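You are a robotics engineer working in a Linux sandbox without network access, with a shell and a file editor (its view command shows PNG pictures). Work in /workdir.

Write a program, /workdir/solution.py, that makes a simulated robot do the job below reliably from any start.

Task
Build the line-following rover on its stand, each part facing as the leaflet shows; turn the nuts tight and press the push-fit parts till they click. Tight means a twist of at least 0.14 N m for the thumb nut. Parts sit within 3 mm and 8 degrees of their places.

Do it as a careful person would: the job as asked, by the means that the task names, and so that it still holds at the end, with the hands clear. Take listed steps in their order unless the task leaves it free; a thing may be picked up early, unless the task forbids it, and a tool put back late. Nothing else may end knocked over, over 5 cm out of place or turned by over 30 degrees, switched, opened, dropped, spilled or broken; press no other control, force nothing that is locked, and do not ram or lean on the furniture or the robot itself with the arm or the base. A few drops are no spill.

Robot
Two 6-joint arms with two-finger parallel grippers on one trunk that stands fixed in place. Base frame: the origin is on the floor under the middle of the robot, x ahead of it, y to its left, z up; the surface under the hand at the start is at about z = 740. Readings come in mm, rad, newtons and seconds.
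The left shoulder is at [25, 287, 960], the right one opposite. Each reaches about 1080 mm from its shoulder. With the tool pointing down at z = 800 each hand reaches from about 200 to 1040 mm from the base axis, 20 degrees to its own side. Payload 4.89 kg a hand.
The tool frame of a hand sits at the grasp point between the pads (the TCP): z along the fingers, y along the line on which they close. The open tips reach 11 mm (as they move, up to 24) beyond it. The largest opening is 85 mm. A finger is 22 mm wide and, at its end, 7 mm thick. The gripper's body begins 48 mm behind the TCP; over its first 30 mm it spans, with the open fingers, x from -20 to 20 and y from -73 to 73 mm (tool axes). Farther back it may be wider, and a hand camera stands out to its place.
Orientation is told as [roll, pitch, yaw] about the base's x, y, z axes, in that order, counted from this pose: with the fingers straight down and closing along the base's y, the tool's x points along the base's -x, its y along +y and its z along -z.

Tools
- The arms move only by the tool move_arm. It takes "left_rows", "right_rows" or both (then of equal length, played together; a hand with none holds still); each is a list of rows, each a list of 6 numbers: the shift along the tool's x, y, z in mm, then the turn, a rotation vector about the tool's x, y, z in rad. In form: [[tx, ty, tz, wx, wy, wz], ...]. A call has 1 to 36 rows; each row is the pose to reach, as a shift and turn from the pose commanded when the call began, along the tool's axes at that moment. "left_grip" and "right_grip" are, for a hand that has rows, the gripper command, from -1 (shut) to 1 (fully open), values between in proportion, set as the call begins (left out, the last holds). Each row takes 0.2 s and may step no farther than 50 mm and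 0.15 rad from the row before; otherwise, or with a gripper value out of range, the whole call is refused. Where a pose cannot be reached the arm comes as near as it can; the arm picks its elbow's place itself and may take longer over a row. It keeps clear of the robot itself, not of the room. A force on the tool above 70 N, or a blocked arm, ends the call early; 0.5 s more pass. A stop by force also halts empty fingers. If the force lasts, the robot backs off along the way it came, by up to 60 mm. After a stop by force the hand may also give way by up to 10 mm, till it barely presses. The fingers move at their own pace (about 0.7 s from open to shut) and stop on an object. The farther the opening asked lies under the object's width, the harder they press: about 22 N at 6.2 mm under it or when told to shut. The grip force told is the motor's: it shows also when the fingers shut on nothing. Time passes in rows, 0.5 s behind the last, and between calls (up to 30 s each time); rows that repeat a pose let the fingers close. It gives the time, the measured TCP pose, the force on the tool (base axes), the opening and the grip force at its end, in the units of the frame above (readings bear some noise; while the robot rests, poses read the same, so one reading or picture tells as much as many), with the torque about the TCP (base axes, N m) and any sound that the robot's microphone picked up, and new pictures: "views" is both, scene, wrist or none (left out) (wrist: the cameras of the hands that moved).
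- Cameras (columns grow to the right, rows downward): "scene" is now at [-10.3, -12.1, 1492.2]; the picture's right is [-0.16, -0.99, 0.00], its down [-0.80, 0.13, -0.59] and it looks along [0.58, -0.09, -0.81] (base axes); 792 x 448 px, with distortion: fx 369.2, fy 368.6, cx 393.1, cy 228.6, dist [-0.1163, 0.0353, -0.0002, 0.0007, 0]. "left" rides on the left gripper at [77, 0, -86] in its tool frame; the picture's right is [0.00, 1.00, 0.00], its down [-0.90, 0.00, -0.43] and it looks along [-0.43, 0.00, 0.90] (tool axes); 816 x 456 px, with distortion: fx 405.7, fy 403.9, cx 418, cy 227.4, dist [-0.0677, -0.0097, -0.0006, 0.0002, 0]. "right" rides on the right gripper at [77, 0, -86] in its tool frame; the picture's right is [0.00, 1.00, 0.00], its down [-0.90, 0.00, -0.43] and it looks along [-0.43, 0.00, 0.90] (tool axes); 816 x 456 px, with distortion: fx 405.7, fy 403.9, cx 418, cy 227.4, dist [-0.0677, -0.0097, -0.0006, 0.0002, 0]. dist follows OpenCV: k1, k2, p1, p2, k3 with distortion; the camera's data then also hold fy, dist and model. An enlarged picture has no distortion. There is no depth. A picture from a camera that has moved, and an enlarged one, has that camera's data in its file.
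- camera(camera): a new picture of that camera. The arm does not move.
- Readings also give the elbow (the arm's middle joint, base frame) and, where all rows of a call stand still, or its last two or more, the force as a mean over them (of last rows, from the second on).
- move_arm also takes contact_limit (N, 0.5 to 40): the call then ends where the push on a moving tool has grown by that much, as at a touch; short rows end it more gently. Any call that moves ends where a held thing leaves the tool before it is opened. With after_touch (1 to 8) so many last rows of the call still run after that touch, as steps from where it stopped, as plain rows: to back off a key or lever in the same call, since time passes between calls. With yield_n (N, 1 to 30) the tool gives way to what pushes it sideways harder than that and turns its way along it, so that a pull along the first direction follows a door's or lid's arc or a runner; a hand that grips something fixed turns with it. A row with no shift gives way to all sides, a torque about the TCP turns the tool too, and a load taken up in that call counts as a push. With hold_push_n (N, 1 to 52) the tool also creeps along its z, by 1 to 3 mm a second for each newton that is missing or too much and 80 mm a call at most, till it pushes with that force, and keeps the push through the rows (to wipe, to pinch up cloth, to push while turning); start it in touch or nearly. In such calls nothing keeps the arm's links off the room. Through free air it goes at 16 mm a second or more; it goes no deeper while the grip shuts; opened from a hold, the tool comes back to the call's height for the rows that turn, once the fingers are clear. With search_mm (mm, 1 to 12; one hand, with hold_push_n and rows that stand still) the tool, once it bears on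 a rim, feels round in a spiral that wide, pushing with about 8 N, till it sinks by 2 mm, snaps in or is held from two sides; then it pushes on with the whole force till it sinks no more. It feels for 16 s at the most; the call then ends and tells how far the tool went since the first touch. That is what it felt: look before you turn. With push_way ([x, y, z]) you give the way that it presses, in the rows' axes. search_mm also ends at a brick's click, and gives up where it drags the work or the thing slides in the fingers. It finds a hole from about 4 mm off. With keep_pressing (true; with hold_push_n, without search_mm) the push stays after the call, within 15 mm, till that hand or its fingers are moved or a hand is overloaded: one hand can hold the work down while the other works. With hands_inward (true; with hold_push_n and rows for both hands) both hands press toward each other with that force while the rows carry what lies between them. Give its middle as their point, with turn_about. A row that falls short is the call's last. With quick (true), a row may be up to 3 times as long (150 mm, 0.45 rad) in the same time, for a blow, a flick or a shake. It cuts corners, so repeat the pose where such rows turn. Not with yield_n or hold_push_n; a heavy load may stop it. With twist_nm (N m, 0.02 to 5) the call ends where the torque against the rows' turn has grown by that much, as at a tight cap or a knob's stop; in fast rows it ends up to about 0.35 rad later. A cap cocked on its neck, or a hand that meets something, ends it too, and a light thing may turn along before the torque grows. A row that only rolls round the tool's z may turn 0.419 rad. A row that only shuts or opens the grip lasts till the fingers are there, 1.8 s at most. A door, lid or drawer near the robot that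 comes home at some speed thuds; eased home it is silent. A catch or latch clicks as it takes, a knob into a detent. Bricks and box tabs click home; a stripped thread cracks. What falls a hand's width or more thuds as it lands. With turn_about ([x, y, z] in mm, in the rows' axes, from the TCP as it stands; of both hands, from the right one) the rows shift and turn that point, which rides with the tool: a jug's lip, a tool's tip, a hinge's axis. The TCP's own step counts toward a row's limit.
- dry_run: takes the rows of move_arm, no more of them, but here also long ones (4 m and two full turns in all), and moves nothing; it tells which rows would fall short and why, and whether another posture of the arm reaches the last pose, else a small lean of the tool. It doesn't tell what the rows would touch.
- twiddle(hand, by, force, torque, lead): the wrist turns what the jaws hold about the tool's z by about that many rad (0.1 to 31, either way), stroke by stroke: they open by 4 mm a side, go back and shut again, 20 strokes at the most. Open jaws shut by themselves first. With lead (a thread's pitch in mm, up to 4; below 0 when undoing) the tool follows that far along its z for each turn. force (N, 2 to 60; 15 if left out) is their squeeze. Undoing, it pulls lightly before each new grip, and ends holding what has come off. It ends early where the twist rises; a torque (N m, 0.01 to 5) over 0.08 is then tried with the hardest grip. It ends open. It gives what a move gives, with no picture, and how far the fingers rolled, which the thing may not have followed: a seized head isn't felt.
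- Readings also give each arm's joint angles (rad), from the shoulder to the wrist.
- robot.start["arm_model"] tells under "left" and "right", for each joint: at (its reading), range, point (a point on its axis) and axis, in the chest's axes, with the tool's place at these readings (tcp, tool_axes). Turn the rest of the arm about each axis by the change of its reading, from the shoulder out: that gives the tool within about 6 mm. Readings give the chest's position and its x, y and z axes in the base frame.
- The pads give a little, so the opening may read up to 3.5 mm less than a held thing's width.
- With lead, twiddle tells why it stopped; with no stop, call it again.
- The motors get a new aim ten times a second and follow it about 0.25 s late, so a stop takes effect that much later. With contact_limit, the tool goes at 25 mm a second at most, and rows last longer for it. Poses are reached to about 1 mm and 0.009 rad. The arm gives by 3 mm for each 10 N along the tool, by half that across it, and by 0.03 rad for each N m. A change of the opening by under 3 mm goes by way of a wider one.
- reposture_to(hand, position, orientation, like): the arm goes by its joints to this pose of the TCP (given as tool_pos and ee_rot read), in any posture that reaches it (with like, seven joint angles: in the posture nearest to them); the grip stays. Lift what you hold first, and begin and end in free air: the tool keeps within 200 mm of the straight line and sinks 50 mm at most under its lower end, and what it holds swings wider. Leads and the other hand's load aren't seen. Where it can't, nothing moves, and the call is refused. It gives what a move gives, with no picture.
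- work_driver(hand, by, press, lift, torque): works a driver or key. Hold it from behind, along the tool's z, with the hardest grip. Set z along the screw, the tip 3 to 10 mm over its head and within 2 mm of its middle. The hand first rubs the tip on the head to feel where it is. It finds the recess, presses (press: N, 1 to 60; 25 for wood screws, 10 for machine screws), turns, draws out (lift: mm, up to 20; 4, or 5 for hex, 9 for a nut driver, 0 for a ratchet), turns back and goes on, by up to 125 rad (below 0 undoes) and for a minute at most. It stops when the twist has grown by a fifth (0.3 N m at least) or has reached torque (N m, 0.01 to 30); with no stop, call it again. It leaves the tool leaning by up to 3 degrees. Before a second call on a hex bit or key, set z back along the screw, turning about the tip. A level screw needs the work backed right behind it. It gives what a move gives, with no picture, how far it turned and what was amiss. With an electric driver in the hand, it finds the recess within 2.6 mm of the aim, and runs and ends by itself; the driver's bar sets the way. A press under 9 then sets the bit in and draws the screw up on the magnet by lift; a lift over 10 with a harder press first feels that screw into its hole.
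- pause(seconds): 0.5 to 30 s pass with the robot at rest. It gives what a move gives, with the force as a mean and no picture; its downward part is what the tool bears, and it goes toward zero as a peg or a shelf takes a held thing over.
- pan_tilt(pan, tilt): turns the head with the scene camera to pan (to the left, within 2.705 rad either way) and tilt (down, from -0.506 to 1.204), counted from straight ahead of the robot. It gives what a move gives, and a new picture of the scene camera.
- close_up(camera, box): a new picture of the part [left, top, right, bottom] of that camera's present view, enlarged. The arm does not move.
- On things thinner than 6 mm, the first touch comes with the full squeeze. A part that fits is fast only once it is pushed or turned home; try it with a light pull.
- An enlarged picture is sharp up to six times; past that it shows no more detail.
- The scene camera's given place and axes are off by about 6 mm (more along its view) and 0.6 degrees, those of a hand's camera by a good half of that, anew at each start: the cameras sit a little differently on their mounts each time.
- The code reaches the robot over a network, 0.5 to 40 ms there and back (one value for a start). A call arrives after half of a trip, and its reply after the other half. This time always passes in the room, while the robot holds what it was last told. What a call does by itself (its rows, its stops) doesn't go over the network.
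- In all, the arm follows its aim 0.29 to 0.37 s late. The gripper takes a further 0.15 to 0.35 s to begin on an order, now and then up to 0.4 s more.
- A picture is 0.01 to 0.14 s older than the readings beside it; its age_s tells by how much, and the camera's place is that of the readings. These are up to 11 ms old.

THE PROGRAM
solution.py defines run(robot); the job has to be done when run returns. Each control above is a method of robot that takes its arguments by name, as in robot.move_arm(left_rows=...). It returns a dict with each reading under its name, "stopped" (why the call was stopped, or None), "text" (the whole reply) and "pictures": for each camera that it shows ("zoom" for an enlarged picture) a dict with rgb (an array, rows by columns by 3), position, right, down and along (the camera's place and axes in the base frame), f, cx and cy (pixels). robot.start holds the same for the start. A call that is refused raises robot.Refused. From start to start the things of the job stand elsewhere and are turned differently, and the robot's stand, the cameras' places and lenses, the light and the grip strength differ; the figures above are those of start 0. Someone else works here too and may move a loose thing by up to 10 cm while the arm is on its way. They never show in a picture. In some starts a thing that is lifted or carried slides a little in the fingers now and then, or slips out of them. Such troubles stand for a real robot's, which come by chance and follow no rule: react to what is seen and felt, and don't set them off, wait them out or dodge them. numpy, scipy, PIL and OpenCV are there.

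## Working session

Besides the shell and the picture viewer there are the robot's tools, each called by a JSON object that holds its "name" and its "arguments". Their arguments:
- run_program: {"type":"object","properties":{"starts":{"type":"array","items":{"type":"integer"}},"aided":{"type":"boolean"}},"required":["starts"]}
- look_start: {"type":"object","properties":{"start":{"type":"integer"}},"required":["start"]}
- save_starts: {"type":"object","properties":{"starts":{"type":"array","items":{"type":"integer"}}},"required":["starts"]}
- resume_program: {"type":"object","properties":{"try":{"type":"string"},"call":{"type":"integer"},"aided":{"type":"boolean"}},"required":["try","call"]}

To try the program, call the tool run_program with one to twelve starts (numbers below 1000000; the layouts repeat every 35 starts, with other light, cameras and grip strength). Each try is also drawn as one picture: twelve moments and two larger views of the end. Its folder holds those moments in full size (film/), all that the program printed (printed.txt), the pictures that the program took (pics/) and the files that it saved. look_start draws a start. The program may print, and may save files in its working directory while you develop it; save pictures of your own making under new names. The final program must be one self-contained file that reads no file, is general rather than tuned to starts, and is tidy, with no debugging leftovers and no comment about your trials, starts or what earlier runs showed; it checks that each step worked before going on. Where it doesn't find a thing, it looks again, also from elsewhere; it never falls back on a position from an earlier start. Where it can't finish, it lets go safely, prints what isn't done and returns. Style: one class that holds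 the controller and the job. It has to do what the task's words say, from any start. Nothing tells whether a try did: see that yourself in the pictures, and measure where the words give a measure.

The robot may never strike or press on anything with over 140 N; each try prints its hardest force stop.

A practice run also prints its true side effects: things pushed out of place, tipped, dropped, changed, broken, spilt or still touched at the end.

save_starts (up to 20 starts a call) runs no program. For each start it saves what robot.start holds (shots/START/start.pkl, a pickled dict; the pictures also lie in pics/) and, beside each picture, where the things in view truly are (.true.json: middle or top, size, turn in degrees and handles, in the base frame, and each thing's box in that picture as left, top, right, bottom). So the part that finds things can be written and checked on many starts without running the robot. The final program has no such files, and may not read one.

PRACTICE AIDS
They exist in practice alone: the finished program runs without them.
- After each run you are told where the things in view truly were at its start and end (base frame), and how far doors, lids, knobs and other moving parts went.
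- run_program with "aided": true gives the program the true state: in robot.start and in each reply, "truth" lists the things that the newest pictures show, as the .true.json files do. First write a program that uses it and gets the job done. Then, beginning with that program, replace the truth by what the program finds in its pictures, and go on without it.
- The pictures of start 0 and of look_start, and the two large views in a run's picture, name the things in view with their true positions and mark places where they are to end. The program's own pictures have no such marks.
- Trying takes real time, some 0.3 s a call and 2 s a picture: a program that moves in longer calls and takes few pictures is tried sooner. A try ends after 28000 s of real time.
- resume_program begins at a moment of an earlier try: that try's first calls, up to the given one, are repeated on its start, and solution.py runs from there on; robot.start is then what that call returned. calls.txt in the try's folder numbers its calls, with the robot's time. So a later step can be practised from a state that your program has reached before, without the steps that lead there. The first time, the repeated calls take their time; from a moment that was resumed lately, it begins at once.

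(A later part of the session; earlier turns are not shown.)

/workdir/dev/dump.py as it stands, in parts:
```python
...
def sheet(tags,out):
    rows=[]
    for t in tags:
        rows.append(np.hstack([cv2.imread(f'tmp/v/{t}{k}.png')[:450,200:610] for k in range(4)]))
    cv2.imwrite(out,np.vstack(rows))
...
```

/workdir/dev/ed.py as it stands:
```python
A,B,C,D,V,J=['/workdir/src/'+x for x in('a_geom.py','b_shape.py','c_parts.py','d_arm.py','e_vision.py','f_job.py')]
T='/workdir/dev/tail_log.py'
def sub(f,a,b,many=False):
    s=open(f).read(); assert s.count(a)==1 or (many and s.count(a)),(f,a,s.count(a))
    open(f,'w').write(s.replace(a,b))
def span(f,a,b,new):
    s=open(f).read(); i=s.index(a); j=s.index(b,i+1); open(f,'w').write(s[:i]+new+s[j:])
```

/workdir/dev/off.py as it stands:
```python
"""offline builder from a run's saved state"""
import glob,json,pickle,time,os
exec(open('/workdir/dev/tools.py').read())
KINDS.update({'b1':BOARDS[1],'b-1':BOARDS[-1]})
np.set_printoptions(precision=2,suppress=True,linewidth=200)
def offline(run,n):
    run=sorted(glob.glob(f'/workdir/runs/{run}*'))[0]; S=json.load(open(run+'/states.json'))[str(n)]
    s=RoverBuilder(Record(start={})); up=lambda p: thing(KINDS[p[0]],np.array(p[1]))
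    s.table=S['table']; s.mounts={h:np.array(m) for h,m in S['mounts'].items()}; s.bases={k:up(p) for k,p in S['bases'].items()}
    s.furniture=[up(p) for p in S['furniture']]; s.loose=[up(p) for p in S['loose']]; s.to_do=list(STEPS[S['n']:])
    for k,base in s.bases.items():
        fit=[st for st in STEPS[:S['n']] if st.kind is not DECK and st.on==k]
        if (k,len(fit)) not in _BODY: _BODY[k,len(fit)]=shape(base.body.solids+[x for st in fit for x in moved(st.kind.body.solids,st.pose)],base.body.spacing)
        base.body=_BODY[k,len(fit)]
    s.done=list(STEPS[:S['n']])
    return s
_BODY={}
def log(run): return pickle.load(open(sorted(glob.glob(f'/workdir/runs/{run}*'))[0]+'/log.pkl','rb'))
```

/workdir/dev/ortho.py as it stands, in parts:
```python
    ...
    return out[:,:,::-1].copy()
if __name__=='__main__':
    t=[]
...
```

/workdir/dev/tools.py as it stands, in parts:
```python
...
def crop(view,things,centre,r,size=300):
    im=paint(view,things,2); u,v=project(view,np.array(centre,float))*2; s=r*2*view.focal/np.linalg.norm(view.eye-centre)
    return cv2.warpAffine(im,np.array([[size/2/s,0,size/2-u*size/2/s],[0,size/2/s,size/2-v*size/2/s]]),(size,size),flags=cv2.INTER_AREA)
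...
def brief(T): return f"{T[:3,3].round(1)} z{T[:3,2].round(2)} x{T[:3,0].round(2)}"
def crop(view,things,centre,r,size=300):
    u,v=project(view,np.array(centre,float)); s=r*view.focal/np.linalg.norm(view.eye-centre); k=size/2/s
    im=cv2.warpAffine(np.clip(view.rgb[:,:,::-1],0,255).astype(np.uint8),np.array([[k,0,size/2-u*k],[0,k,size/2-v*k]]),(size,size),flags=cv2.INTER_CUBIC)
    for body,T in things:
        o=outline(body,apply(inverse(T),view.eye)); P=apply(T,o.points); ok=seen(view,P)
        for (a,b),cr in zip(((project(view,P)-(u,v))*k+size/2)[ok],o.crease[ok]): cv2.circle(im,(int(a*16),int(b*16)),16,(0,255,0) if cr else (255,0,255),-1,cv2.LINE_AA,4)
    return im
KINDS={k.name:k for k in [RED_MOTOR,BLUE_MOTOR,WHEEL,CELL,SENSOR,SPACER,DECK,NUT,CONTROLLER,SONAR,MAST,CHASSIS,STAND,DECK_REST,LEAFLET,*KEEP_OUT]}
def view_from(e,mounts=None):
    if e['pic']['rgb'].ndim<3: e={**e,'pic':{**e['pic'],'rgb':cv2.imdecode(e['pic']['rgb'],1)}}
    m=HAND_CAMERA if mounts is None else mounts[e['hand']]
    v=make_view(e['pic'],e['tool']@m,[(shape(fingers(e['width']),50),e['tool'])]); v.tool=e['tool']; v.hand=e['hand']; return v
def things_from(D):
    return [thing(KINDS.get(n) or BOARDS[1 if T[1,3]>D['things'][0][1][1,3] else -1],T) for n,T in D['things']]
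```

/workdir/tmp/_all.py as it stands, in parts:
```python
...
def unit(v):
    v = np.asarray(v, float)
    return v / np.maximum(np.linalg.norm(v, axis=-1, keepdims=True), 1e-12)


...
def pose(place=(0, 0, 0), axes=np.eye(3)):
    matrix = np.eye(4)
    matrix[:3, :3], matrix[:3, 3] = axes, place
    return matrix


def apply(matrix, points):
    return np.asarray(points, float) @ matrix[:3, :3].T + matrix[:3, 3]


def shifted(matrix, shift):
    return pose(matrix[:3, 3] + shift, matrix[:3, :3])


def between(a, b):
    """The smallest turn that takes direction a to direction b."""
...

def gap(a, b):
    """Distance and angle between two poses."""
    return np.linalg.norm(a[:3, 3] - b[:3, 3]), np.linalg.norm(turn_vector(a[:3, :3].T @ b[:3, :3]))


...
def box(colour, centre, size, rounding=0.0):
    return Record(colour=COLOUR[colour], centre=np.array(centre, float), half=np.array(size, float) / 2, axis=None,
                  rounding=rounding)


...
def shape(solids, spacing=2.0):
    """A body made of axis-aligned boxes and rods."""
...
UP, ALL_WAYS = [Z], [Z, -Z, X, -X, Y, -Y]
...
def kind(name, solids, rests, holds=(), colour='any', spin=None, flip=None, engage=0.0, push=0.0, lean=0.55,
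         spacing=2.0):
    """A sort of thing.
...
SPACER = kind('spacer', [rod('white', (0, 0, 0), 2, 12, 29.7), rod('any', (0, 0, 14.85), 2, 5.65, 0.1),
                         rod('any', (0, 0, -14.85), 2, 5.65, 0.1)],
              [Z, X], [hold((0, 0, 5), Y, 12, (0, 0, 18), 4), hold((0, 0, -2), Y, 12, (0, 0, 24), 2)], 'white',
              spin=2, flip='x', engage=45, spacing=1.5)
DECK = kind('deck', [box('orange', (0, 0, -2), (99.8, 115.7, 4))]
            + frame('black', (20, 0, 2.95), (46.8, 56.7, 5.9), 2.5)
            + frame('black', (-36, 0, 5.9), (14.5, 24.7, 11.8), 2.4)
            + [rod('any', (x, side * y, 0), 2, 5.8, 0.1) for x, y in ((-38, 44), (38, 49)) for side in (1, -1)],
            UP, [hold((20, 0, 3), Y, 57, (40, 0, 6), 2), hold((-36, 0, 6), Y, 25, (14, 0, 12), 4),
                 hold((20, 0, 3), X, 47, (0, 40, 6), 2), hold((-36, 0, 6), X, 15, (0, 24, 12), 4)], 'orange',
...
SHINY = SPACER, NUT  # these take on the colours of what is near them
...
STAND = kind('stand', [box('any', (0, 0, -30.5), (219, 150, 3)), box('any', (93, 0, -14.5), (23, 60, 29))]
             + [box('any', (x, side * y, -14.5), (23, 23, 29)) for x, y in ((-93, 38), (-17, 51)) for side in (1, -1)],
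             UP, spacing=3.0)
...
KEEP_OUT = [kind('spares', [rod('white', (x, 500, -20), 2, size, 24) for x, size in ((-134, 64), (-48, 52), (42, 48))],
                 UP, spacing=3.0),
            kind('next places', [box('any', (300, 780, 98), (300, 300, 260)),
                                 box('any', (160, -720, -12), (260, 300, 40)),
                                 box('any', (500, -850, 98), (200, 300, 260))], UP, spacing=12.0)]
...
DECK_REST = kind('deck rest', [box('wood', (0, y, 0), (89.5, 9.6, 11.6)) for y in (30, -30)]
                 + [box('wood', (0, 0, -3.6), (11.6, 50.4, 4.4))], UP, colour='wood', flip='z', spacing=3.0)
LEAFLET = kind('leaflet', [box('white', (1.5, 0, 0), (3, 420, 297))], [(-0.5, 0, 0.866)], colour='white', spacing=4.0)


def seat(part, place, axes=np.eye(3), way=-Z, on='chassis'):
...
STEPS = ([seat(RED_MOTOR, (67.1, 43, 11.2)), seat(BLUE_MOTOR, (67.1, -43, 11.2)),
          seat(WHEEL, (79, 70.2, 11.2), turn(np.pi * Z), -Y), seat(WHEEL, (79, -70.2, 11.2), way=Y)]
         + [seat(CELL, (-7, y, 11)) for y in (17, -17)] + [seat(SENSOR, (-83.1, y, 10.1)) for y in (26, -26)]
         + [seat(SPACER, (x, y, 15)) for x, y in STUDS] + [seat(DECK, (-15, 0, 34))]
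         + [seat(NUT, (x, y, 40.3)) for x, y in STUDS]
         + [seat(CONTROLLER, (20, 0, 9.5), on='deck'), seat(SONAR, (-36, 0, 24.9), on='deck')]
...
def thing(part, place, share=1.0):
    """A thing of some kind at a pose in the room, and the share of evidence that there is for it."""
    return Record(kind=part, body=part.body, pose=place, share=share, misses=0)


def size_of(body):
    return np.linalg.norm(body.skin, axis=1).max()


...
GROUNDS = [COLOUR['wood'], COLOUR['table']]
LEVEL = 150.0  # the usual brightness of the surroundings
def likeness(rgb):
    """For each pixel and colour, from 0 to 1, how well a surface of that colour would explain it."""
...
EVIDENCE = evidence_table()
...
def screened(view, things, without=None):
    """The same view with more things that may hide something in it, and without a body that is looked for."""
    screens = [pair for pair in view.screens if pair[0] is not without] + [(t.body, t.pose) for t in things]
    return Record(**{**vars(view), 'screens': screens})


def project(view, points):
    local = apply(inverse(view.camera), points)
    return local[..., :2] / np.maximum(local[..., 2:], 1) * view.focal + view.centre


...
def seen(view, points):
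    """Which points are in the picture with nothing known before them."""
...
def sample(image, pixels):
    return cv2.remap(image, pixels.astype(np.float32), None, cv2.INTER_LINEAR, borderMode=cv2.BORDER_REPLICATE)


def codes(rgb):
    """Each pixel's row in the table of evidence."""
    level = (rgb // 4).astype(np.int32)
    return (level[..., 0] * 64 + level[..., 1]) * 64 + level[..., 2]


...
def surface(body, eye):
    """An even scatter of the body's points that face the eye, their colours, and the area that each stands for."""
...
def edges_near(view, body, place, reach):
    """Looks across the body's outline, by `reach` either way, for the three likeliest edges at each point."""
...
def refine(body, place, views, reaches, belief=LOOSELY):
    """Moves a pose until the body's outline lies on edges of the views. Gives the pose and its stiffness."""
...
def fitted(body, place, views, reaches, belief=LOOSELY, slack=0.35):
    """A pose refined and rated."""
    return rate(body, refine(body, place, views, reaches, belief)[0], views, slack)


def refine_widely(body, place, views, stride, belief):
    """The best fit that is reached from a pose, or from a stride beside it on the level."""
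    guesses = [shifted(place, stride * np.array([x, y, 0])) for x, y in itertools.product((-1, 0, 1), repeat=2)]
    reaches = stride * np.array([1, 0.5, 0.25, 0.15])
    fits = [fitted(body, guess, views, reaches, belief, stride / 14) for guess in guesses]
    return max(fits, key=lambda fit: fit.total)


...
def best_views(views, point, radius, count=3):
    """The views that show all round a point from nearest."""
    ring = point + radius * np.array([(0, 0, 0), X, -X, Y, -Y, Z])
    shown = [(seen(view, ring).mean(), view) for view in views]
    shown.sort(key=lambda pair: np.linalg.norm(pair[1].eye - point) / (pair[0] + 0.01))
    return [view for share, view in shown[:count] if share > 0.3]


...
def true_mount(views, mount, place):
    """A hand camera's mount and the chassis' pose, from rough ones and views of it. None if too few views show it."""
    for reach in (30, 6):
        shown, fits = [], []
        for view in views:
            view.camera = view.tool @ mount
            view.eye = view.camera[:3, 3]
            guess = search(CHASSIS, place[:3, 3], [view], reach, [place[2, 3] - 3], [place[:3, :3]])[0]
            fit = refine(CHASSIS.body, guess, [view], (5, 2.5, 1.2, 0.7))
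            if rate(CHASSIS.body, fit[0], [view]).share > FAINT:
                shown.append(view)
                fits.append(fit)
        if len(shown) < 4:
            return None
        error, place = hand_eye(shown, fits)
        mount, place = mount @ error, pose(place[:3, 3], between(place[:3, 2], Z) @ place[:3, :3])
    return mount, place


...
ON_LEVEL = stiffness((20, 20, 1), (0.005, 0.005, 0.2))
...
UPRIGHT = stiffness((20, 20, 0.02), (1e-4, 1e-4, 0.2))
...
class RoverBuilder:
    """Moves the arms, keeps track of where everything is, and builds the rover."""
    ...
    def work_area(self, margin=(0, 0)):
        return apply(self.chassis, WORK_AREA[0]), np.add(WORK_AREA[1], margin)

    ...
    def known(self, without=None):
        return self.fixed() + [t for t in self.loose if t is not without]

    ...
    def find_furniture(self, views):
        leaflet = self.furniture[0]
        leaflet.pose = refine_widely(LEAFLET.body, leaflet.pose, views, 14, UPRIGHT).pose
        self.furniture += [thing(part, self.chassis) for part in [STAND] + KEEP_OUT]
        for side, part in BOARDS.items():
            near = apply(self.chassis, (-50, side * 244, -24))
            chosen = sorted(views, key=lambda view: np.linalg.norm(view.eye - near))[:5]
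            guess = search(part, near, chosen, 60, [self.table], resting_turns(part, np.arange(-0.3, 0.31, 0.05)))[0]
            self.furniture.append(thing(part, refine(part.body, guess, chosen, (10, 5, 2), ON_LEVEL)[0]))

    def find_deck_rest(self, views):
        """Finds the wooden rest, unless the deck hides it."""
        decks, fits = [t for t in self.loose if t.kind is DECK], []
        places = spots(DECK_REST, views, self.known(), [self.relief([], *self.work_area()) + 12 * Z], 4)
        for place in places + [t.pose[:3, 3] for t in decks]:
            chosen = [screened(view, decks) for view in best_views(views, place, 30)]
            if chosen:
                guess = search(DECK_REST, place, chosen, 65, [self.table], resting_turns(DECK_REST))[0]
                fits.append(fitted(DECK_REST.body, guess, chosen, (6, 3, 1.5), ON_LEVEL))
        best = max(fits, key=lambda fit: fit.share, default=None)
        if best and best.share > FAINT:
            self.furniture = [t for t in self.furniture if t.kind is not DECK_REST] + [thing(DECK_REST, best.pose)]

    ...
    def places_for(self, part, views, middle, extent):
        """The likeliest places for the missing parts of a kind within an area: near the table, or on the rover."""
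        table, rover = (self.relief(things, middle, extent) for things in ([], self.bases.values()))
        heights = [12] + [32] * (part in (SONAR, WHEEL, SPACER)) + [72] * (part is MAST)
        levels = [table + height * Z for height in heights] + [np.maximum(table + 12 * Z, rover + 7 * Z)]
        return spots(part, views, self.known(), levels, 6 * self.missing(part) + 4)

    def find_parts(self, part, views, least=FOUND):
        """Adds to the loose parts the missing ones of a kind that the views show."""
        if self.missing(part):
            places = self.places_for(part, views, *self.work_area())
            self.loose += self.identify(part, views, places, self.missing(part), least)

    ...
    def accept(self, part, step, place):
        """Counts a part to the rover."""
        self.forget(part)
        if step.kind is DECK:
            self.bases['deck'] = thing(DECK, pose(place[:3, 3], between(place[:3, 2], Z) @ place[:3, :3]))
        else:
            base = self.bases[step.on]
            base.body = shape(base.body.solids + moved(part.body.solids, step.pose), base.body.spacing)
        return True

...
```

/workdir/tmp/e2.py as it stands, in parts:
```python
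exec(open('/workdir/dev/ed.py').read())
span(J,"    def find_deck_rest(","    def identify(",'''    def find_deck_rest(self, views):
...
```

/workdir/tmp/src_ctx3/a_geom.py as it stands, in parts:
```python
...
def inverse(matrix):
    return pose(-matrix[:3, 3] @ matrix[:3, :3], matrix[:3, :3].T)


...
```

View /workdir/tmp/m.png

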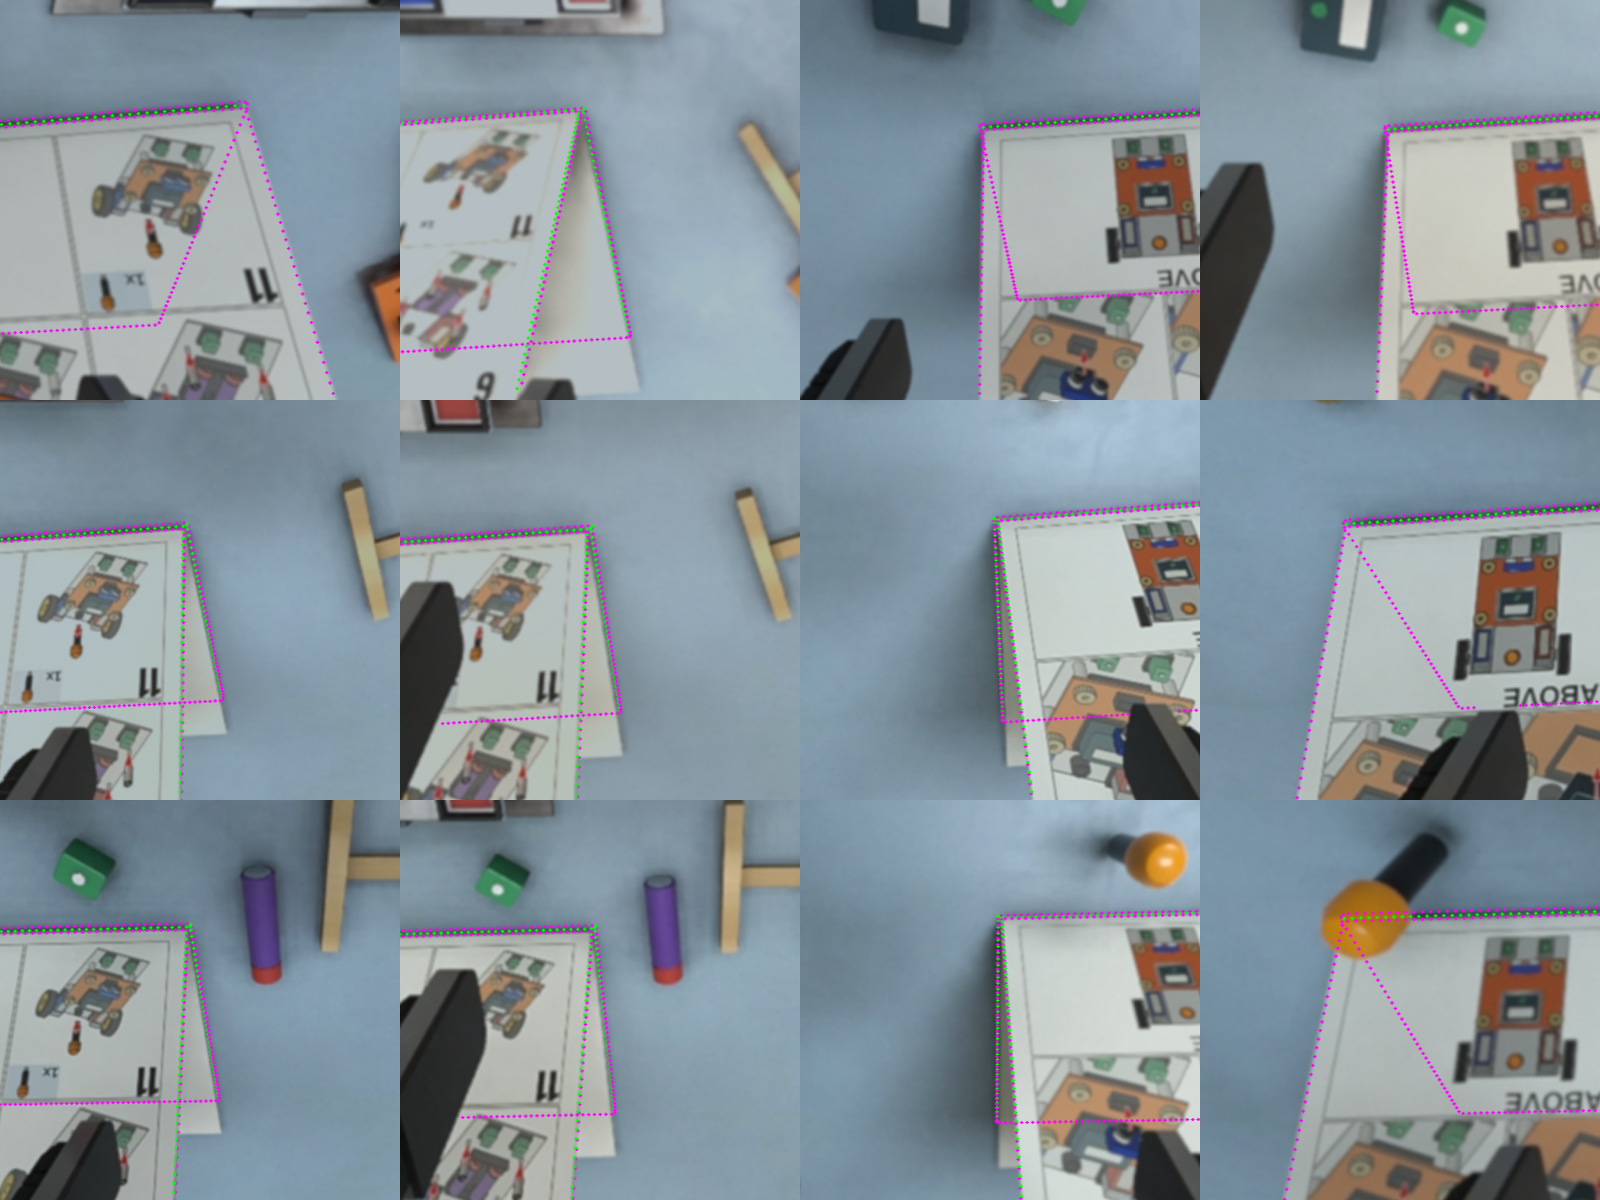

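```bash
cd /workdir && cat > tmp/r4.py <<'E'
exec(open('/workdir/dev/off.py').read())
run=sys.argv[1]; L=log(run); ims=[]
for n,e in enumerate(L['log'][:30]):
    if e['radius']==400 and e['hand']=='left':
        raw=cv2.imdecode(e['pic']['rgb'],1); v=view_from(e,L['mounts'])
        print(n,(raw.max(2)>=253).mean().round(2),(raw.min(2)>=250).mean().round(2),np.median(raw.reshape(-1,3),0))
        ims+= [cv2.resize(raw[:,:,::-1],None,fx=0.6,fy=0.6,interpolation=cv2.INTER_AREA)]
for n in (109,110,124,125):
    raw=cv2.imdecode(L['log'][n]['pic']['rgb'],1); ims+= [cv2.resize(raw[:,:,::-1],ims[0].shape[1::-1],interpolation=cv2.INTER_AREA)]
sheet(ims,3)
s=offline(run,0)
for t in s.known(): print(t.kind.name,brief(t.pose))
E
python tmp/r4.py 030_start38; head -1 runs/030_start38/trace.txt
```

```text
22 0.11 0.03 [205. 218. 206.]
23 0.43 0.14 [222. 233. 231.]
24 0.26 0.08 [211. 214. 206.]
25 0.28 0.11 [213. 222. 205.]
26 0.53 0.15 [236. 242. 212.]
27 0.34 0.04 [215. 216. 183.]
28 0.31 0.02 [214. 205. 178.]
29 0.24 0.11 [204. 192. 171.]
chassis [735.  139.9 772.1] z[-0. -0.  1.] x[ 1.  0. -0.]
leaflet [973.1 -40.4 874.2] z[0.5  0.04 0.87] x[ 0.86  0.06 -0.5 ]
stand [735.  139.9 772.1] z[-0. -0.  1.] x[ 1.  0. -0.]
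spares [735.  139.9 772.1] z[-0. -0.  1.] x[ 1.  0. -0.]
next places [735.  139.9 772.1] z[-0. -0.  1.] x[ 1.  0. -0.]
board [684.9 385.  747.8] z[ 0. -0.  1.] x[ 1. -0. -0.]
board [ 684.7 -104.8  748.2] z[ 0. -0.  1.] x[ 1. -0. -0.]
deck rest [914.7 306.9 746.3] z[-0.  0.  1.] x[ 0.86  0.52 -0.  ]
controller [ 835.7 -272.   750.9] z[-0.01  0.01  1.  ] x[ 0.19  0.98 -0.  ]
red motor [559.7 129.3 752. ] z[ 0.   -0.02  1.  ] x[-0.97 -0.24 -0.  ]
blue motor [561.7 -94.7 757.4] z[-0.17 -0.01  0.99] x[0.92 0.37 0.16]
sonar [ 653.3 -281.8  764.3] z[-0.01  0.03  1.  ] x[-0.44  0.9  -0.03]
wheel [739.8 -15.5 775.4] z[-0.17 -0.02  0.99] x[ 0.99 -0.01  0.17]
wheel [739.9 296.5 775.5] z[-0.05 -0.03  1.  ] x[1.   0.   0.05]
cell [869.  350.6 747.9] z[-0.22  0.18  0.96] x[ 0.6   0.8  -0.02]
cell [585.  448.  756.6] z[0.   0.02 1.  ] x[-0.27  0.96 -0.01]
mast [ 767.9 -156.   787.9] z[-0. -0.  1.] x[ 0.97 -0.26  0.  ]
line sensor [889.3 517.9 750.7] z[-0.03 -0.04  1.  ] x[0.32 0.94 0.05]
line sensor [ 842.9 -212.4  750.9] z[-0.01 -0.02  1.  ] x[0.44 0.9  0.02]
thumb nut [834.1  16.4 746. ] z[-0.29 -0.02  0.96] x[0.96 0.03 0.29]
thumb nut [ 547.5 -176.5  747.5] z[ 0.09 -0.1   0.99] x[ 1.    0.03 -0.09]
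thumb nut [ 626.2 -248.   750.1] z[ 0.07 -1.    0.07] x[0.01 0.07 1.  ]
thumb nut [589.6  13.4 755.2] z[ 0.06 -0.02  1.  ] x[ 1.    0.05 -0.06]
spacer [899.2 159.7 746.1] z[-0.99 -0.1  -0.05] x[-0.04 -0.08  1.  ]
spacer [577.1 306.1 764.4] z[0.   0.01 1.  ] x[ 1.    0.04 -0.  ]
spacer [586.  173.4 756.4] z[ 0.   -0.02  1.  ] x[ 1.    0.01 -0.  ]
[ 659s c72] chassis [735.  139.9 772.1] z[-0. -0.  1.] x[ 1.  0. -0.] [('left', array([-2.72, -3.01, -3.98,  0.32, -0.22, -0.02])), ('right', array([-0.07, -2.1 ,  0.7 ,  0.16,  0.23,  0.36]))] missing {'spacer': 1, 'deck': 1} weak [('spacer', np.float64(0.29)), ('spacer', np.float64(0.23)), ('spacer', np.float64(0.22))]
```

View /workdir/tmp/m.png

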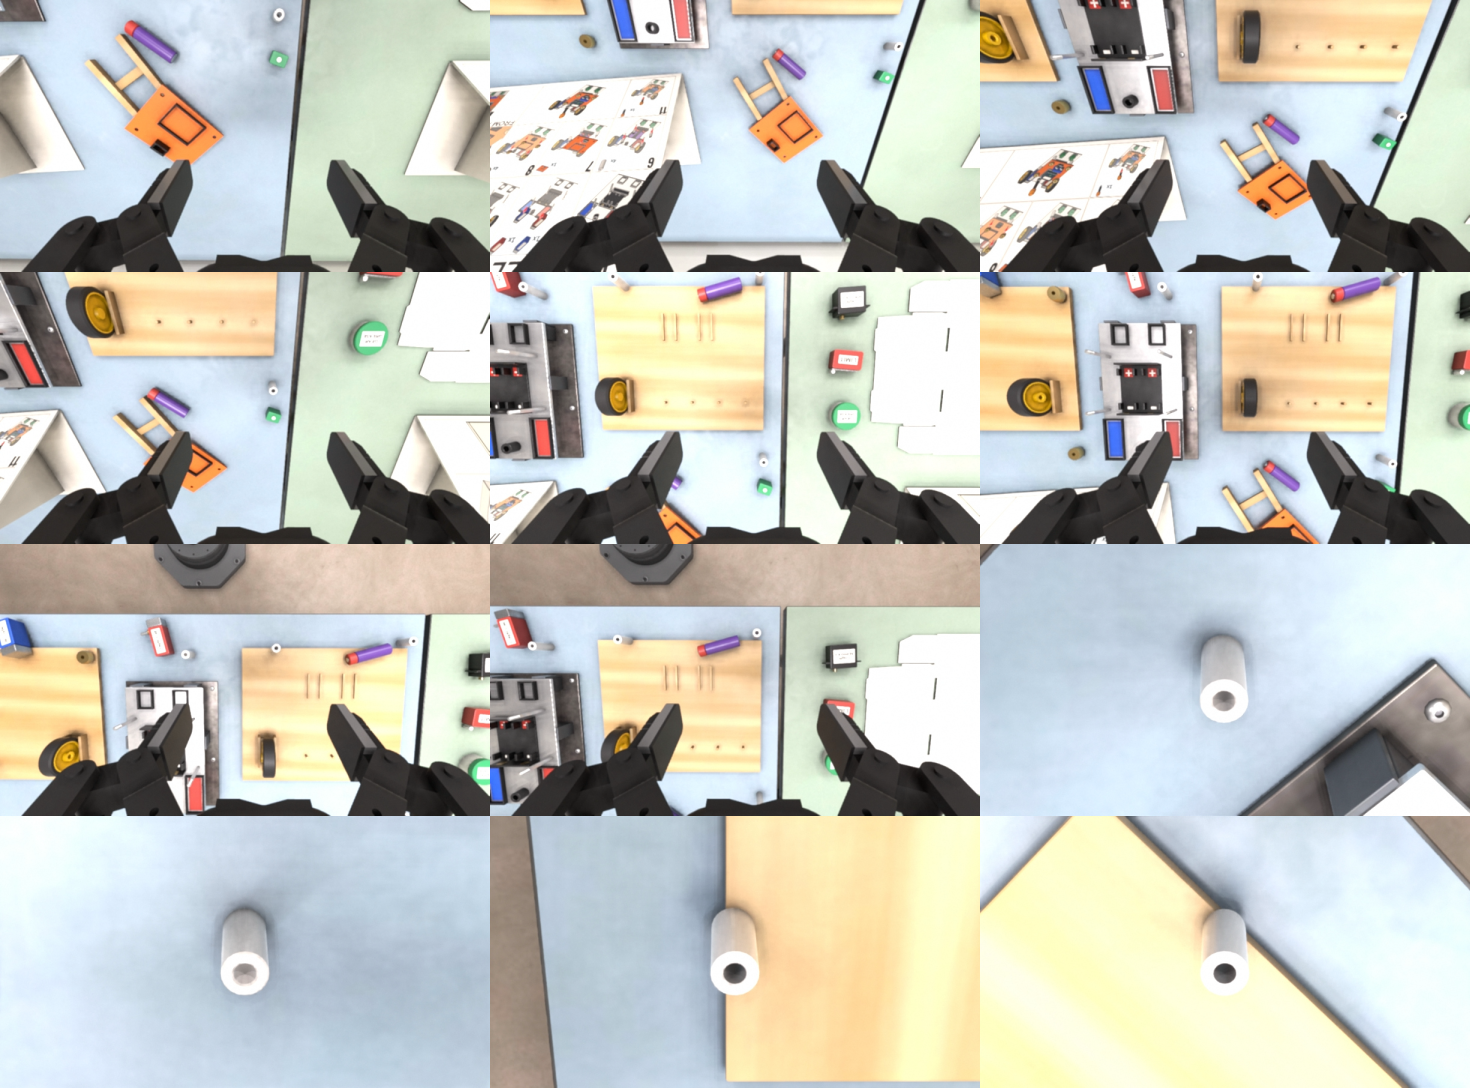

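```bash
cd /workdir && cat > tmp/e1.py <<'E'
exec(open('/workdir/dev/ed.py').read())
sub(C,"""LEAFLET = kind('leaflet', [box('white', (1.5, 0, 0), (3, 420, 297))], [(-0.5, 0, 0.866)], colour='white', spacing=4.0)
""","""LEAFLET = kind('leaflet', [box('white', (1.5, 0, 0), (3, 420, 297))], [(-0.5, 0, 0.866)], colour='white', spacing=4.0)
LEAFLET_FOOT = kind('leaflet foot', [box('white', (21, 0, 12), (168, 428, 24))], UP, spacing=4.0)
""")
sub(J,"""        self.furniture += [thing(part, self.chassis) for part in [STAND] + KEEP_OUT]
""","""        self.furniture.append(thing(LEAFLET_FOOT, shifted(levelled(leaflet.pose), (self.table - leaflet.pose[2, 3]) * Z)))
        self.furniture += [thing(part, self.chassis) for part in [STAND] + KEEP_OUT]
""")
sub(A,"""def gap(a, b):""",'''def levelled(matrix):
    """The nearest pose whose z points straight up."""
    return pose(matrix[:3, 3], between(matrix[:3, 2], Z) @ matrix[:3, :3])


def gap(a, b):''')
sub(J,"thing(DECK, pose(place[:3, 3], between(place[:3, 2], Z) @ place[:3, :3]))","thing(DECK, levelled(place))")
sub(V,"pose(place[:3, 3], between(place[:3, 2], Z) @ place[:3, :3])","levelled(place)")
sub(J,"thing(part, refine(part.body, guess, chosen, (10, 5, 2), ON_LEVEL)[0])","thing(part, refine_widely(part.body, guess, chosen, 10, UPRIGHT).pose)")
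sub(J,"fitted(DECK_REST.body, guess, chosen, (6, 3, 1.5), ON_LEVEL)","fitted(DECK_REST.body, guess, chosen, (6, 3, 1.5), UPRIGHT)")
sub(T,"DECK_REST,LEAFLET,","DECK_REST,LEAFLET,LEAFLET_FOOT,")
sub('/workdir/dev/tools.py',"DECK_REST,LEAFLET,","DECK_REST,LEAFLET,LEAFLET_FOOT,")
E
python tmp/e1.py; cat dev/lib.py; cat > tmp/r5.py <<'E'
exec(open('/workdir/dev/off.py').read())
def prep(run,skip=SHINY):
    L=log(run); s=RoverBuilder(Record(start={})); s.mounts=L['mounts']; s.table=L['table']; th=things_from(L)
    s.bases={'chassis':th[0]}; s.old=th[1:]
    V=[view_from(e,L['mounts']) for e in L['log'][:30] if e['radius']==400]
    s.furniture=[t for t in th[1:] if t.kind is LEAFLET]; s.find_furniture(V)
    s.furniture+=[t for t in s.old if t.kind is DECK_REST]; s.loose=[t for t in s.old if t.kind in [x.kind for x in STEPS] and t.kind not in skip]
    return s,V,L
_settle=settle; TR=[]
def settle(part,g,v,*a):
    r=_settle(part,g,v,*a); r[0].views=v; TR.append(r[0]); return r
def parts_of(body,place,views,slack=0.35):
    out=[]
    for view in views:
        edges = edges_near(view, body, place, 3 * slack)
        if not edges: continue
        near = np.exp(-0.5 * edges.found ** 2 / (slack ** 2 + edges.grain ** 2))
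        e=(2 * np.minimum(edges.worth * near, 0.8).max(1) - 0.6) @ edges.length/edges.length.sum()
        points, colours, area = surface(body, apply(inverse(place), view.eye)); points = apply(place, points)
        pixels, shown = sample(view.rgb, project(view, points)[None])[0], seen(view, points)
        out.append((round(float(e),2),round(float(EVIDENCE[codes(pixels), colours][shown].mean()),2)))
    return out
if __name__=='__main__':
    s,V,L=prep('030_start38',(SPACER,))
    print([p.round().tolist() for p in s.places_for(SPACER,V,*s.work_area())])
    s.find_parts(SPACER,V)
    for f in TR: print(brief(f.pose),round(float(f.share),2),parts_of(SPACER.body,f.pose,f.views))
    ims=[crop(v,[(SPACER.body,f.pose)],f.pose[:3,3],30,200) for f in TR[:8] for v in (f.views*3)[:3]]
    TR.clear(); s.find_parts(DECK,V)
    for f in TR: print(brief(f.pose),round(float(f.share),2),parts_of(DECK.body,f.pose,f.views))
    ims+=[crop(v,[(DECK.body,f.pose)],f.pose[:3,3],90,200) for f in TR[:2] for v in (f.views*3)[:3]]
    sheet(ims,6)
E
time python tmp/r5.py
```

```text
import glob,pickle,sys,time
_src=''.join(open(f).read() for f in sorted(glob.glob('/workdir/src/[a-z]_*.py')))
open('/workdir/tmp/_all.py','w').write(_src)
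exec(compile(_src,'/workdir/tmp/_all.py','exec'),globals())
np.set_printoptions(precision=2,suppress=True,linewidth=160)
[[576.0, 503.0, 752.0], [1058.0, 358.0, 752.0], [581.0, -227.0, 752.0], [1001.0, 426.0, 752.0], [586.0, 181.0, 752.0], [788.0, 21.0, 752.0], [788.0, 261.0, 752.0], [788.0, -229.0, 752.0], [581.0, 488.0, 772.0], [788.0, 508.0, 752.0], [838.0, 511.0, 752.0], [1036.0, 348.0, 772.0], [993.0, 291.0, 752.0], [581.0, 308.0, 752.0], [763.0, -169.0, 752.0], [528.0, 531.0, 752.0], [938.0, 366.0, 752.0], [641.0, -239.0, 752.0], [528.0, 151.0, 752.0], [583.0, 258.0, 752.0], [776.0, 1.0, 772.0], [583.0, -212.0, 772.0], [1013.0, 311.0, 752.0], [613.0, -239.0, 752.0], [931.0, 336.0, 752.0], [786.0, 43.0, 772.0], [528.0, 556.0, 752.0], [926.0, 361.0, 772.0]]
[581.  499.8 746.4] z[ 0. -1. -0.] x[-0.25 -0.    0.97] 0.28 [(0.27, 0.87), (0.17, 0.4), (0.1, 0.23)]
[1068.6  374.5  747.4] z[ 0.69 -0.72 -0.07] x[-0.11 -0.2   0.97] -0.06 [(-0.01, -0.04), (-0.02, -0.03), (-0.1, -0.05)]
[ 590.1 -228.9  746. ] z[-1.   -0.   -0.03] x[-0.03  0.    1.  ] 0.01 [(0.04, -0.06), (-0.04, 0.0), (0.09, 0.02)]
[1013.2  419.1  743.8] z[ 0.72 -0.68 -0.16] x[ 0.11 -0.12  0.99] -0.15 [(-0.05, -0.29), (-0.17, -0.34), (-0.01, -0.16)]
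[586.  173.4 756.5] z[ 0.   -0.02  1.  ] x[ 1.    0.01 -0.  ] 0.21 [(0.1, -0.18), (0.61, 0.18), (0.15, 0.04)]
[779.3  19.4 743.8] z[-0.91  0.04 -0.41] x[-0.41 -0.15  0.9 ] 0.19 [(0.21, 0.37), (0.09, 0.04), (0.21, 0.25)]
[779.3 248.9 745.7] z[-0.96 -0.03 -0.26] x[-0.26  0.16  0.95] -0.02 [(-0.01, 0.05), (0.01, 0.16), (-0.04, -0.19)]
[ 789.6 -220.1  744.8] z[-0.01 -1.    0.01] x[-0.26  0.02  0.97] 0.0 [(0.04, -0.05), (0.03, -0.05), (0.07, -0.08)]
[581.  500.  746.5] z[-0.01 -1.   -0.05] x[ 0.   -0.05  1.  ] 0.28 [(0.27, 0.88), (0.09, 0.2), (0.18, 0.4)]
[788.8 500.1 747.1] z[ 0.01 -1.   -0.04] x[-0.26 -0.04  0.97] 0.12 [(0.08, 0.12), (0.32, 0.54), (-0.01, -0.33)]
[839.9 514.  757. ] z[0.02 0.   1.  ] x[ 1.    0.04 -0.02] 0.18 [(0.24, 0.01), (0.2, 0.08), (0.35, -0.02)]
[1025.9  335.5  749.9] z[-0.75 -0.47  0.46] x[0.24 0.45 0.86] -0.1 [(0.18, -0.46), (0.02, -0.45), (0.06, -0.44)]
[976.1 288.  751.6] z[ 0.68 -0.73  0.  ] x[-0.  0.  1.] -0.01 [(0.01, -0.07), (-0.02, -0.08), (0.1, -0.04)]
[577.1 306.1 764.4] z[0.   0.01 1.  ] x[ 1.    0.03 -0.  ] 0.22 [(0.11, -0.05), (0.52, 0.5), (0.13, 0.02)]
[ 768.4 -156.5  763.7] z[0.11 0.21 0.97] x[ 0.99  0.   -0.12] -0.05 [(-0.11, -0.18), (0.04, -0.21), (0.08, -0.15)]
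[518.  519.6 750.7] z[-0.03 -0.99 -0.14] x[ 0.25 -0.14  0.96] -0.17 [(-0.1, 0.0), (-0.13, 0.02)]
[927.5 353.5 755. ] z[-0.66 -0.74 -0.13] x[-0.15 -0.04  0.99] -0.06 [(-0.05, -0.12), (-0.01, -0.17), (0.01, -0.03)]
[ 630.9 -240.8  750.2] z[-1. -0.  0.] x[ 0.   -0.29  0.96] 0.03 [(0.15, 0.06), (0.13, 0.06), (0.02, -0.26)]
[518.4 161.7 751.9] z[ 0.01 -1.    0.06] x[0.26 0.06 0.96] -0.04 [(-0.0, 0.08), (-0.04, 0.28), (-0.04, 0.15)]
[581.2 270.4 747.7] z[-0.01 -1.   -0.07] x[ 0.27 -0.07  0.96] 0.08 [(0.27, 0.66), (0.11, 0.34), (-0.19, -0.23)]
[788.7   9.8 746.9] z[-0.01 -1.    0.02] x[0.   0.02 1.  ] 0.19 [(0.24, 0.27), (0.07, 0.06), (0.25, 0.22)]
[ 590.  -228.9  746. ] z[-1.    0.01 -0.01] x[-0.01  0.15  0.99] 0.01 [(0.05, -0.07), (-0.06, -0.0), (0.11, 0.03)]
[997.5 299.  751.2] z[-0.73 -0.68  0.08] x[-0.14  0.27  0.95] -0.09 [(0.0, -0.22), (0.01, -0.34), (0.01, -0.2)]
[ 630.4 -240.8  750.3] z[-1.    0.01  0.02] x[0.02 0.15 0.99] 0.02 [(0.15, 0.05), (0.12, 0.07), (0.01, -0.28)]
[914.2 340.9 751. ] z[-0.83 -0.52  0.19] x[0.16 0.09 0.98] 0.18 [(0.04, 0.17), (0.18, 0.15), (0.15, 0.42)]
[777.3  30.1 756.3] z[-0.15 -0.1   0.98] x[0.99 0.   0.15] -0.44 [(-0.41, -0.13), (-0.25, -0.11), (-0.25, -0.16)]
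[518.2 569.  751.1] z[-0.04 -0.98 -0.18] x[ 0.25 -0.18  0.95] -0.13 [(-0.1, 0.04), (-0.08, 0.13)]
[920.6 346.5 752.3] z[-0.78 -0.61  0.13] x[-0.06  0.28  0.96] -0.01 [(-0.05, 0.01), (0.0, -0.04), (0.02, 0.16)]
[998.  359.1 750.9] z[0.1  0.05 0.99] x[-0.67  0.74  0.03] 0.17 [(0.67, 0.03), (0.46, -0.0), (0.42, -0.28)]
real	0m19.589s
user	0m27.480s
sys	0m0.291s
```

View /workdir/tmp/m.png

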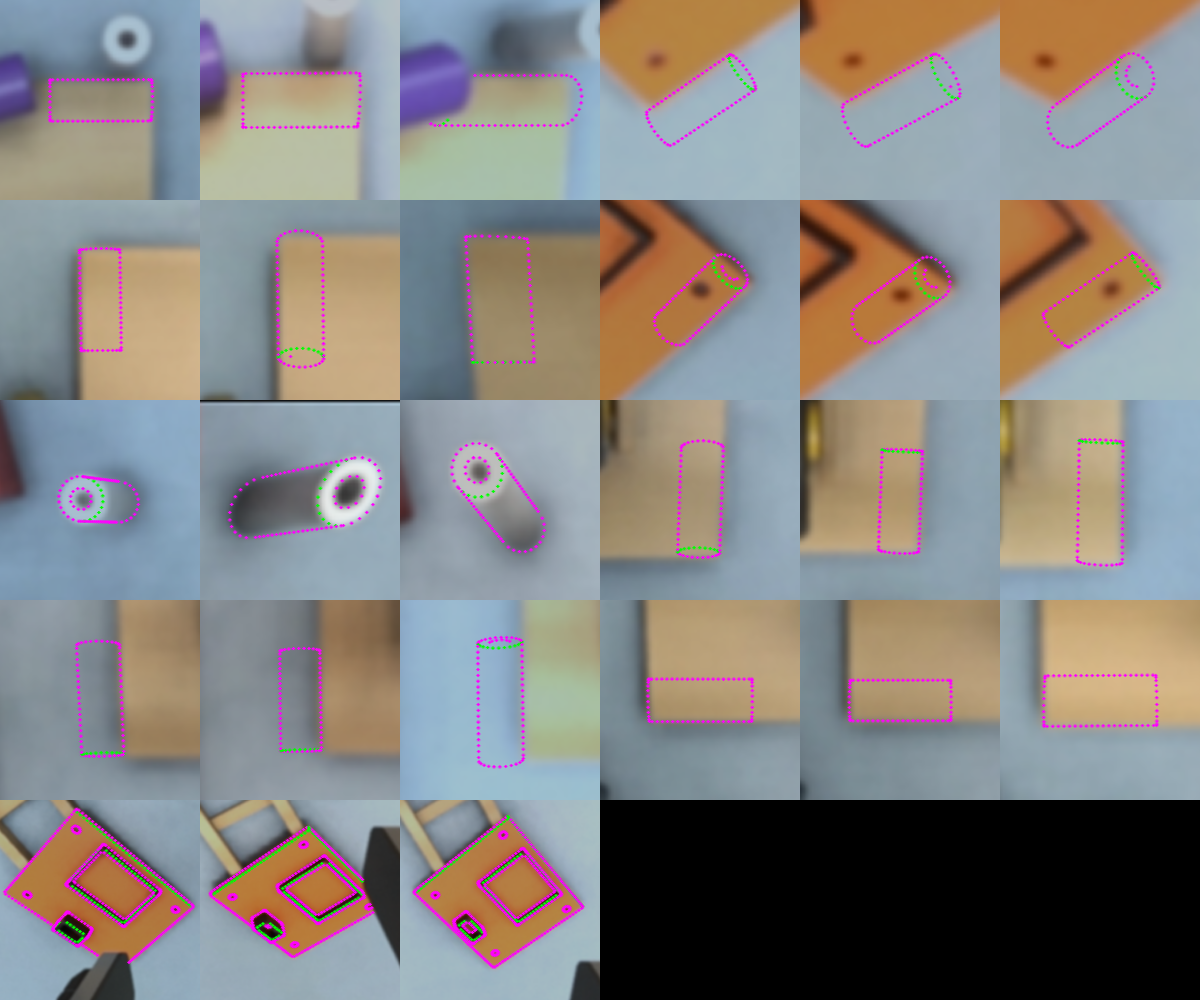

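```bash
cd /workdir && cat > tmp/r6.py <<'E'
import sys
exec(open('/workdir/dev/off.py').read())
old_balanced=balanced
def bal(rgb,boost):
    clipped=rgb>=252
    rgb = cv2.GaussianBlur(rgb.astype(np.float32), (0, 0), 0.7)
    sample = rgb[::12, ::12].reshape(-1, 3)
    brightness = sample.mean(1)
    sample = sample[brightness > 0.6 * np.percentile(brightness, 75)]
    gain = np.clip(LEVEL / np.median(sample.mean(1)), 0.75, 1.6)
    shifts = np.linspace(-0.16, 0.16, 9)
    casts = np.array([[red, 0, blue] for red in shifts for blue in shifts])
    like = likeness(sample[::4] * gain * np.exp(casts)[:, None]) * (sample[::4].max(1, keepdims=True) < 250)
    merit = like[..., GROUNDS].max(-1).mean(1) - 3 * (casts ** 2).sum(1)
    weight = np.exp((merit - merit.max()) / 0.02)
    CAST.append((weight @ casts / weight.sum())[[0,2]].round(2).tolist())
    if boost: rgb=rgb*(1+boost*np.clip((rgb-243)/12,0,1))
    return rgb * (gain * np.exp(weight @ casts / weight.sum())).astype(np.float32)
for run in sys.argv[1:]:
    L=log(run); th=things_from(L); E=[e for e in L['log'][:30] if e['radius']==400]
    extra=[]
    if '38' in run:
        x=unit([-0.67,0.74,0.03]); z=unit([0.1,0.05,0.99]); x=unit(x-z*(x@z))
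        th+=[thing(DECK,pose((998,359.1,750.9),np.c_[x,np.cross(z,x),z])),thing(SPACER,pose((839.9,514,755)))]
    for name,f in (('old',old_balanced),('excl',lambda r:bal(r,0)),('boost',lambda r:bal(r,0.15))):
        balanced=f; CAST=[]
        V=[view_from(e,L['mounts']) for e in E]
        out=[]
        for t in th:
            if t.kind in [x.kind for x in STEPS]:
                ch=best_views([screened(v,[u for u in th if u is not t and u.kind.name!='board' and gap(u.pose,t.pose)[0]<300]) for v in V],t.pose[:3,3],min(size_of(t.body),30))
                out.append(f"{t.kind.name[:4]}{fitted(t.body,t.pose,ch,(2,1)).share*100:3.0f}")
        print(run,name.ljust(5),' '.join(out))
    print(CAST)
E
python tmp/r6.py 030_start38 030_start51 & python tmp/r6.py 030_start33 030_start64; wait
```

```text
030_start38 old   cont 62 red  54 blue 56 sona 71 whee 63 whee 60 cell 74 cell 70 mast 56 line 82 line 74 thum 78 thum 78 thum 69 thum 53 spac 22 spac 22 spac 24 deck 17 spac 18
030_start38 excl  cont 62 red  54 blue 56 sona 71 whee 63 whee 61 cell 74 cell 70 mast 56 line 81 line 74 thum 78 thum 78 thum 69 thum 53 spac 25 spac 22 spac 26 deck 16 spac 19
030_start38 boost cont 62 red  59 blue 55 sona 71 whee 63 whee 61 cell 74 cell 69 mast 57 line 80 line 74 thum 66 thum 62 thum 69 thum 44 spac 32 spac 34 spac 41 deck 63 spac 42
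[[-0.08, 0.04], [-0.08, 0.04], [-0.08, 0.03], [-0.05, 0.0], [-0.04, -0.0], [-0.05, 0.01], [-0.1, 0.06], [-0.04, -0.0], [-0.06, 0.01], [-0.06, 0.01], [-0.04, -0.0], [-0.05, 0.03], [-0.03, 0.04], [-0.04, -0.01], [-0.13, 0.08], [-0.13, 0.08]]
030_start51 old   deck 53 cont 63 red  54 blue 68 sona 75 whee 75 whee 71 cell 77 cell 70 mast 60 line 77 line 70 thum 56 thum 73 thum 31 thum 50 spac 77 spac 49 spac 35 spac 25
030_start51 excl  deck 57 cont 63 red  54 blue 68 sona 75 whee 74 whee 71 cell 77 cell 70 mast 60 line 78 line 70 thum 56 thum 73 thum 29 thum 50 spac 77 spac 48 spac 35 spac 27
030_start51 boost deck 80 cont 63 red  57 blue 68 sona 74 whee 74 whee 71 cell 76 cell 70 mast 59 line 78 line 70 thum 56 thum 72 thum  3 thum 50 spac 76 spac 54 spac 48 spac 48
[[-0.06, 0.06], [-0.08, 0.08], [-0.04, 0.04], [-0.02, 0.03], [-0.02, 0.03], [-0.02, 0.03], [0.04, -0.04], [0.03, -0.03], [-0.07, 0.08], [-0.07, 0.08], [-0.04, 0.05], [-0.03, 0.04], [-0.04, 0.04], [-0.04, 0.05], [0.04, -0.04], [0.03, -0.05]]
030_start33 old   deck 79 cont 47 red  61 blue 68 sona 75 whee 64 whee 63 cell 81 cell 74 mast 62 line 87 line 83 thum  0 thum 67 thum 54 spac 69 spac 61 spac 59 spac 49 thum 44
030_start33 excl  deck 80 cont 47 red  61 blue 68 sona 75 whee 63 whee 63 cell 81 cell 74 mast 62 line 87 line 83 thum  0 thum 67 thum 54 spac 70 spac 61 spac 60 spac 51 thum 44
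030_start33 boost deck 82 cont 47 red  62 blue 68 sona 75 whee 63 whee 63 cell 81 cell 74 mast 63 line 87 line 83 thum  0 thum 62 thum 42 spac 75 spac 67 spac 64 spac 58 thum 46
[[-0.08, 0.09], [-0.09, 0.09], [-0.05, 0.07], [-0.03, 0.05], [-0.02, 0.04], [-0.03, 0.06], [0.04, -0.04], [0.03, -0.03], [-0.09, 0.1], [-0.09, 0.09], [-0.06, 0.07], [-0.05, 0.06], [-0.05, 0.06], [-0.05, 0.06], [0.03, -0.04], [0.01, -0.04]]
030_start64 old   deck 81 cont 45 red  68 blue 60 sona 59 whee 66 whee 65 cell 78 cell 71 mast 53 line 88 line 83 thum  0 thum 76 thum 53 thum 50 spac 64 spac 59 spac 63 spac 45
030_start64 excl  deck 81 cont 45 red  68 blue 60 sona 59 whee 66 whee 65 cell 78 cell 71 mast 53 line 88 line 83 thum  0 thum 76 thum 53 thum 50 spac 64 spac 59 spac 63 spac 45
030_start64 boost deck 81 cont 45 red  68 blue 60 sona 59 whee 66 whee 65 cell 78 cell 71 mast 53 line 88 line 83 thum  0 thum 76 thum 53 thum 50 spac 64 spac 59 spac 63 spac 45
[[-0.06, 0.05], [-0.08, 0.07], [-0.04, 0.04], [-0.03, 0.03], [-0.02, 0.02], [-0.03, 0.03], [-0.03, 0.03], [-0.01, 0.02], [-0.05, 0.07], [-0.06, 0.07], [-0.04, 0.04], [-0.03, 0.04], [-0.02, 0.04], [-0.01, 0.03], [0.04, -0.04], [0.04, -0.04]]
```

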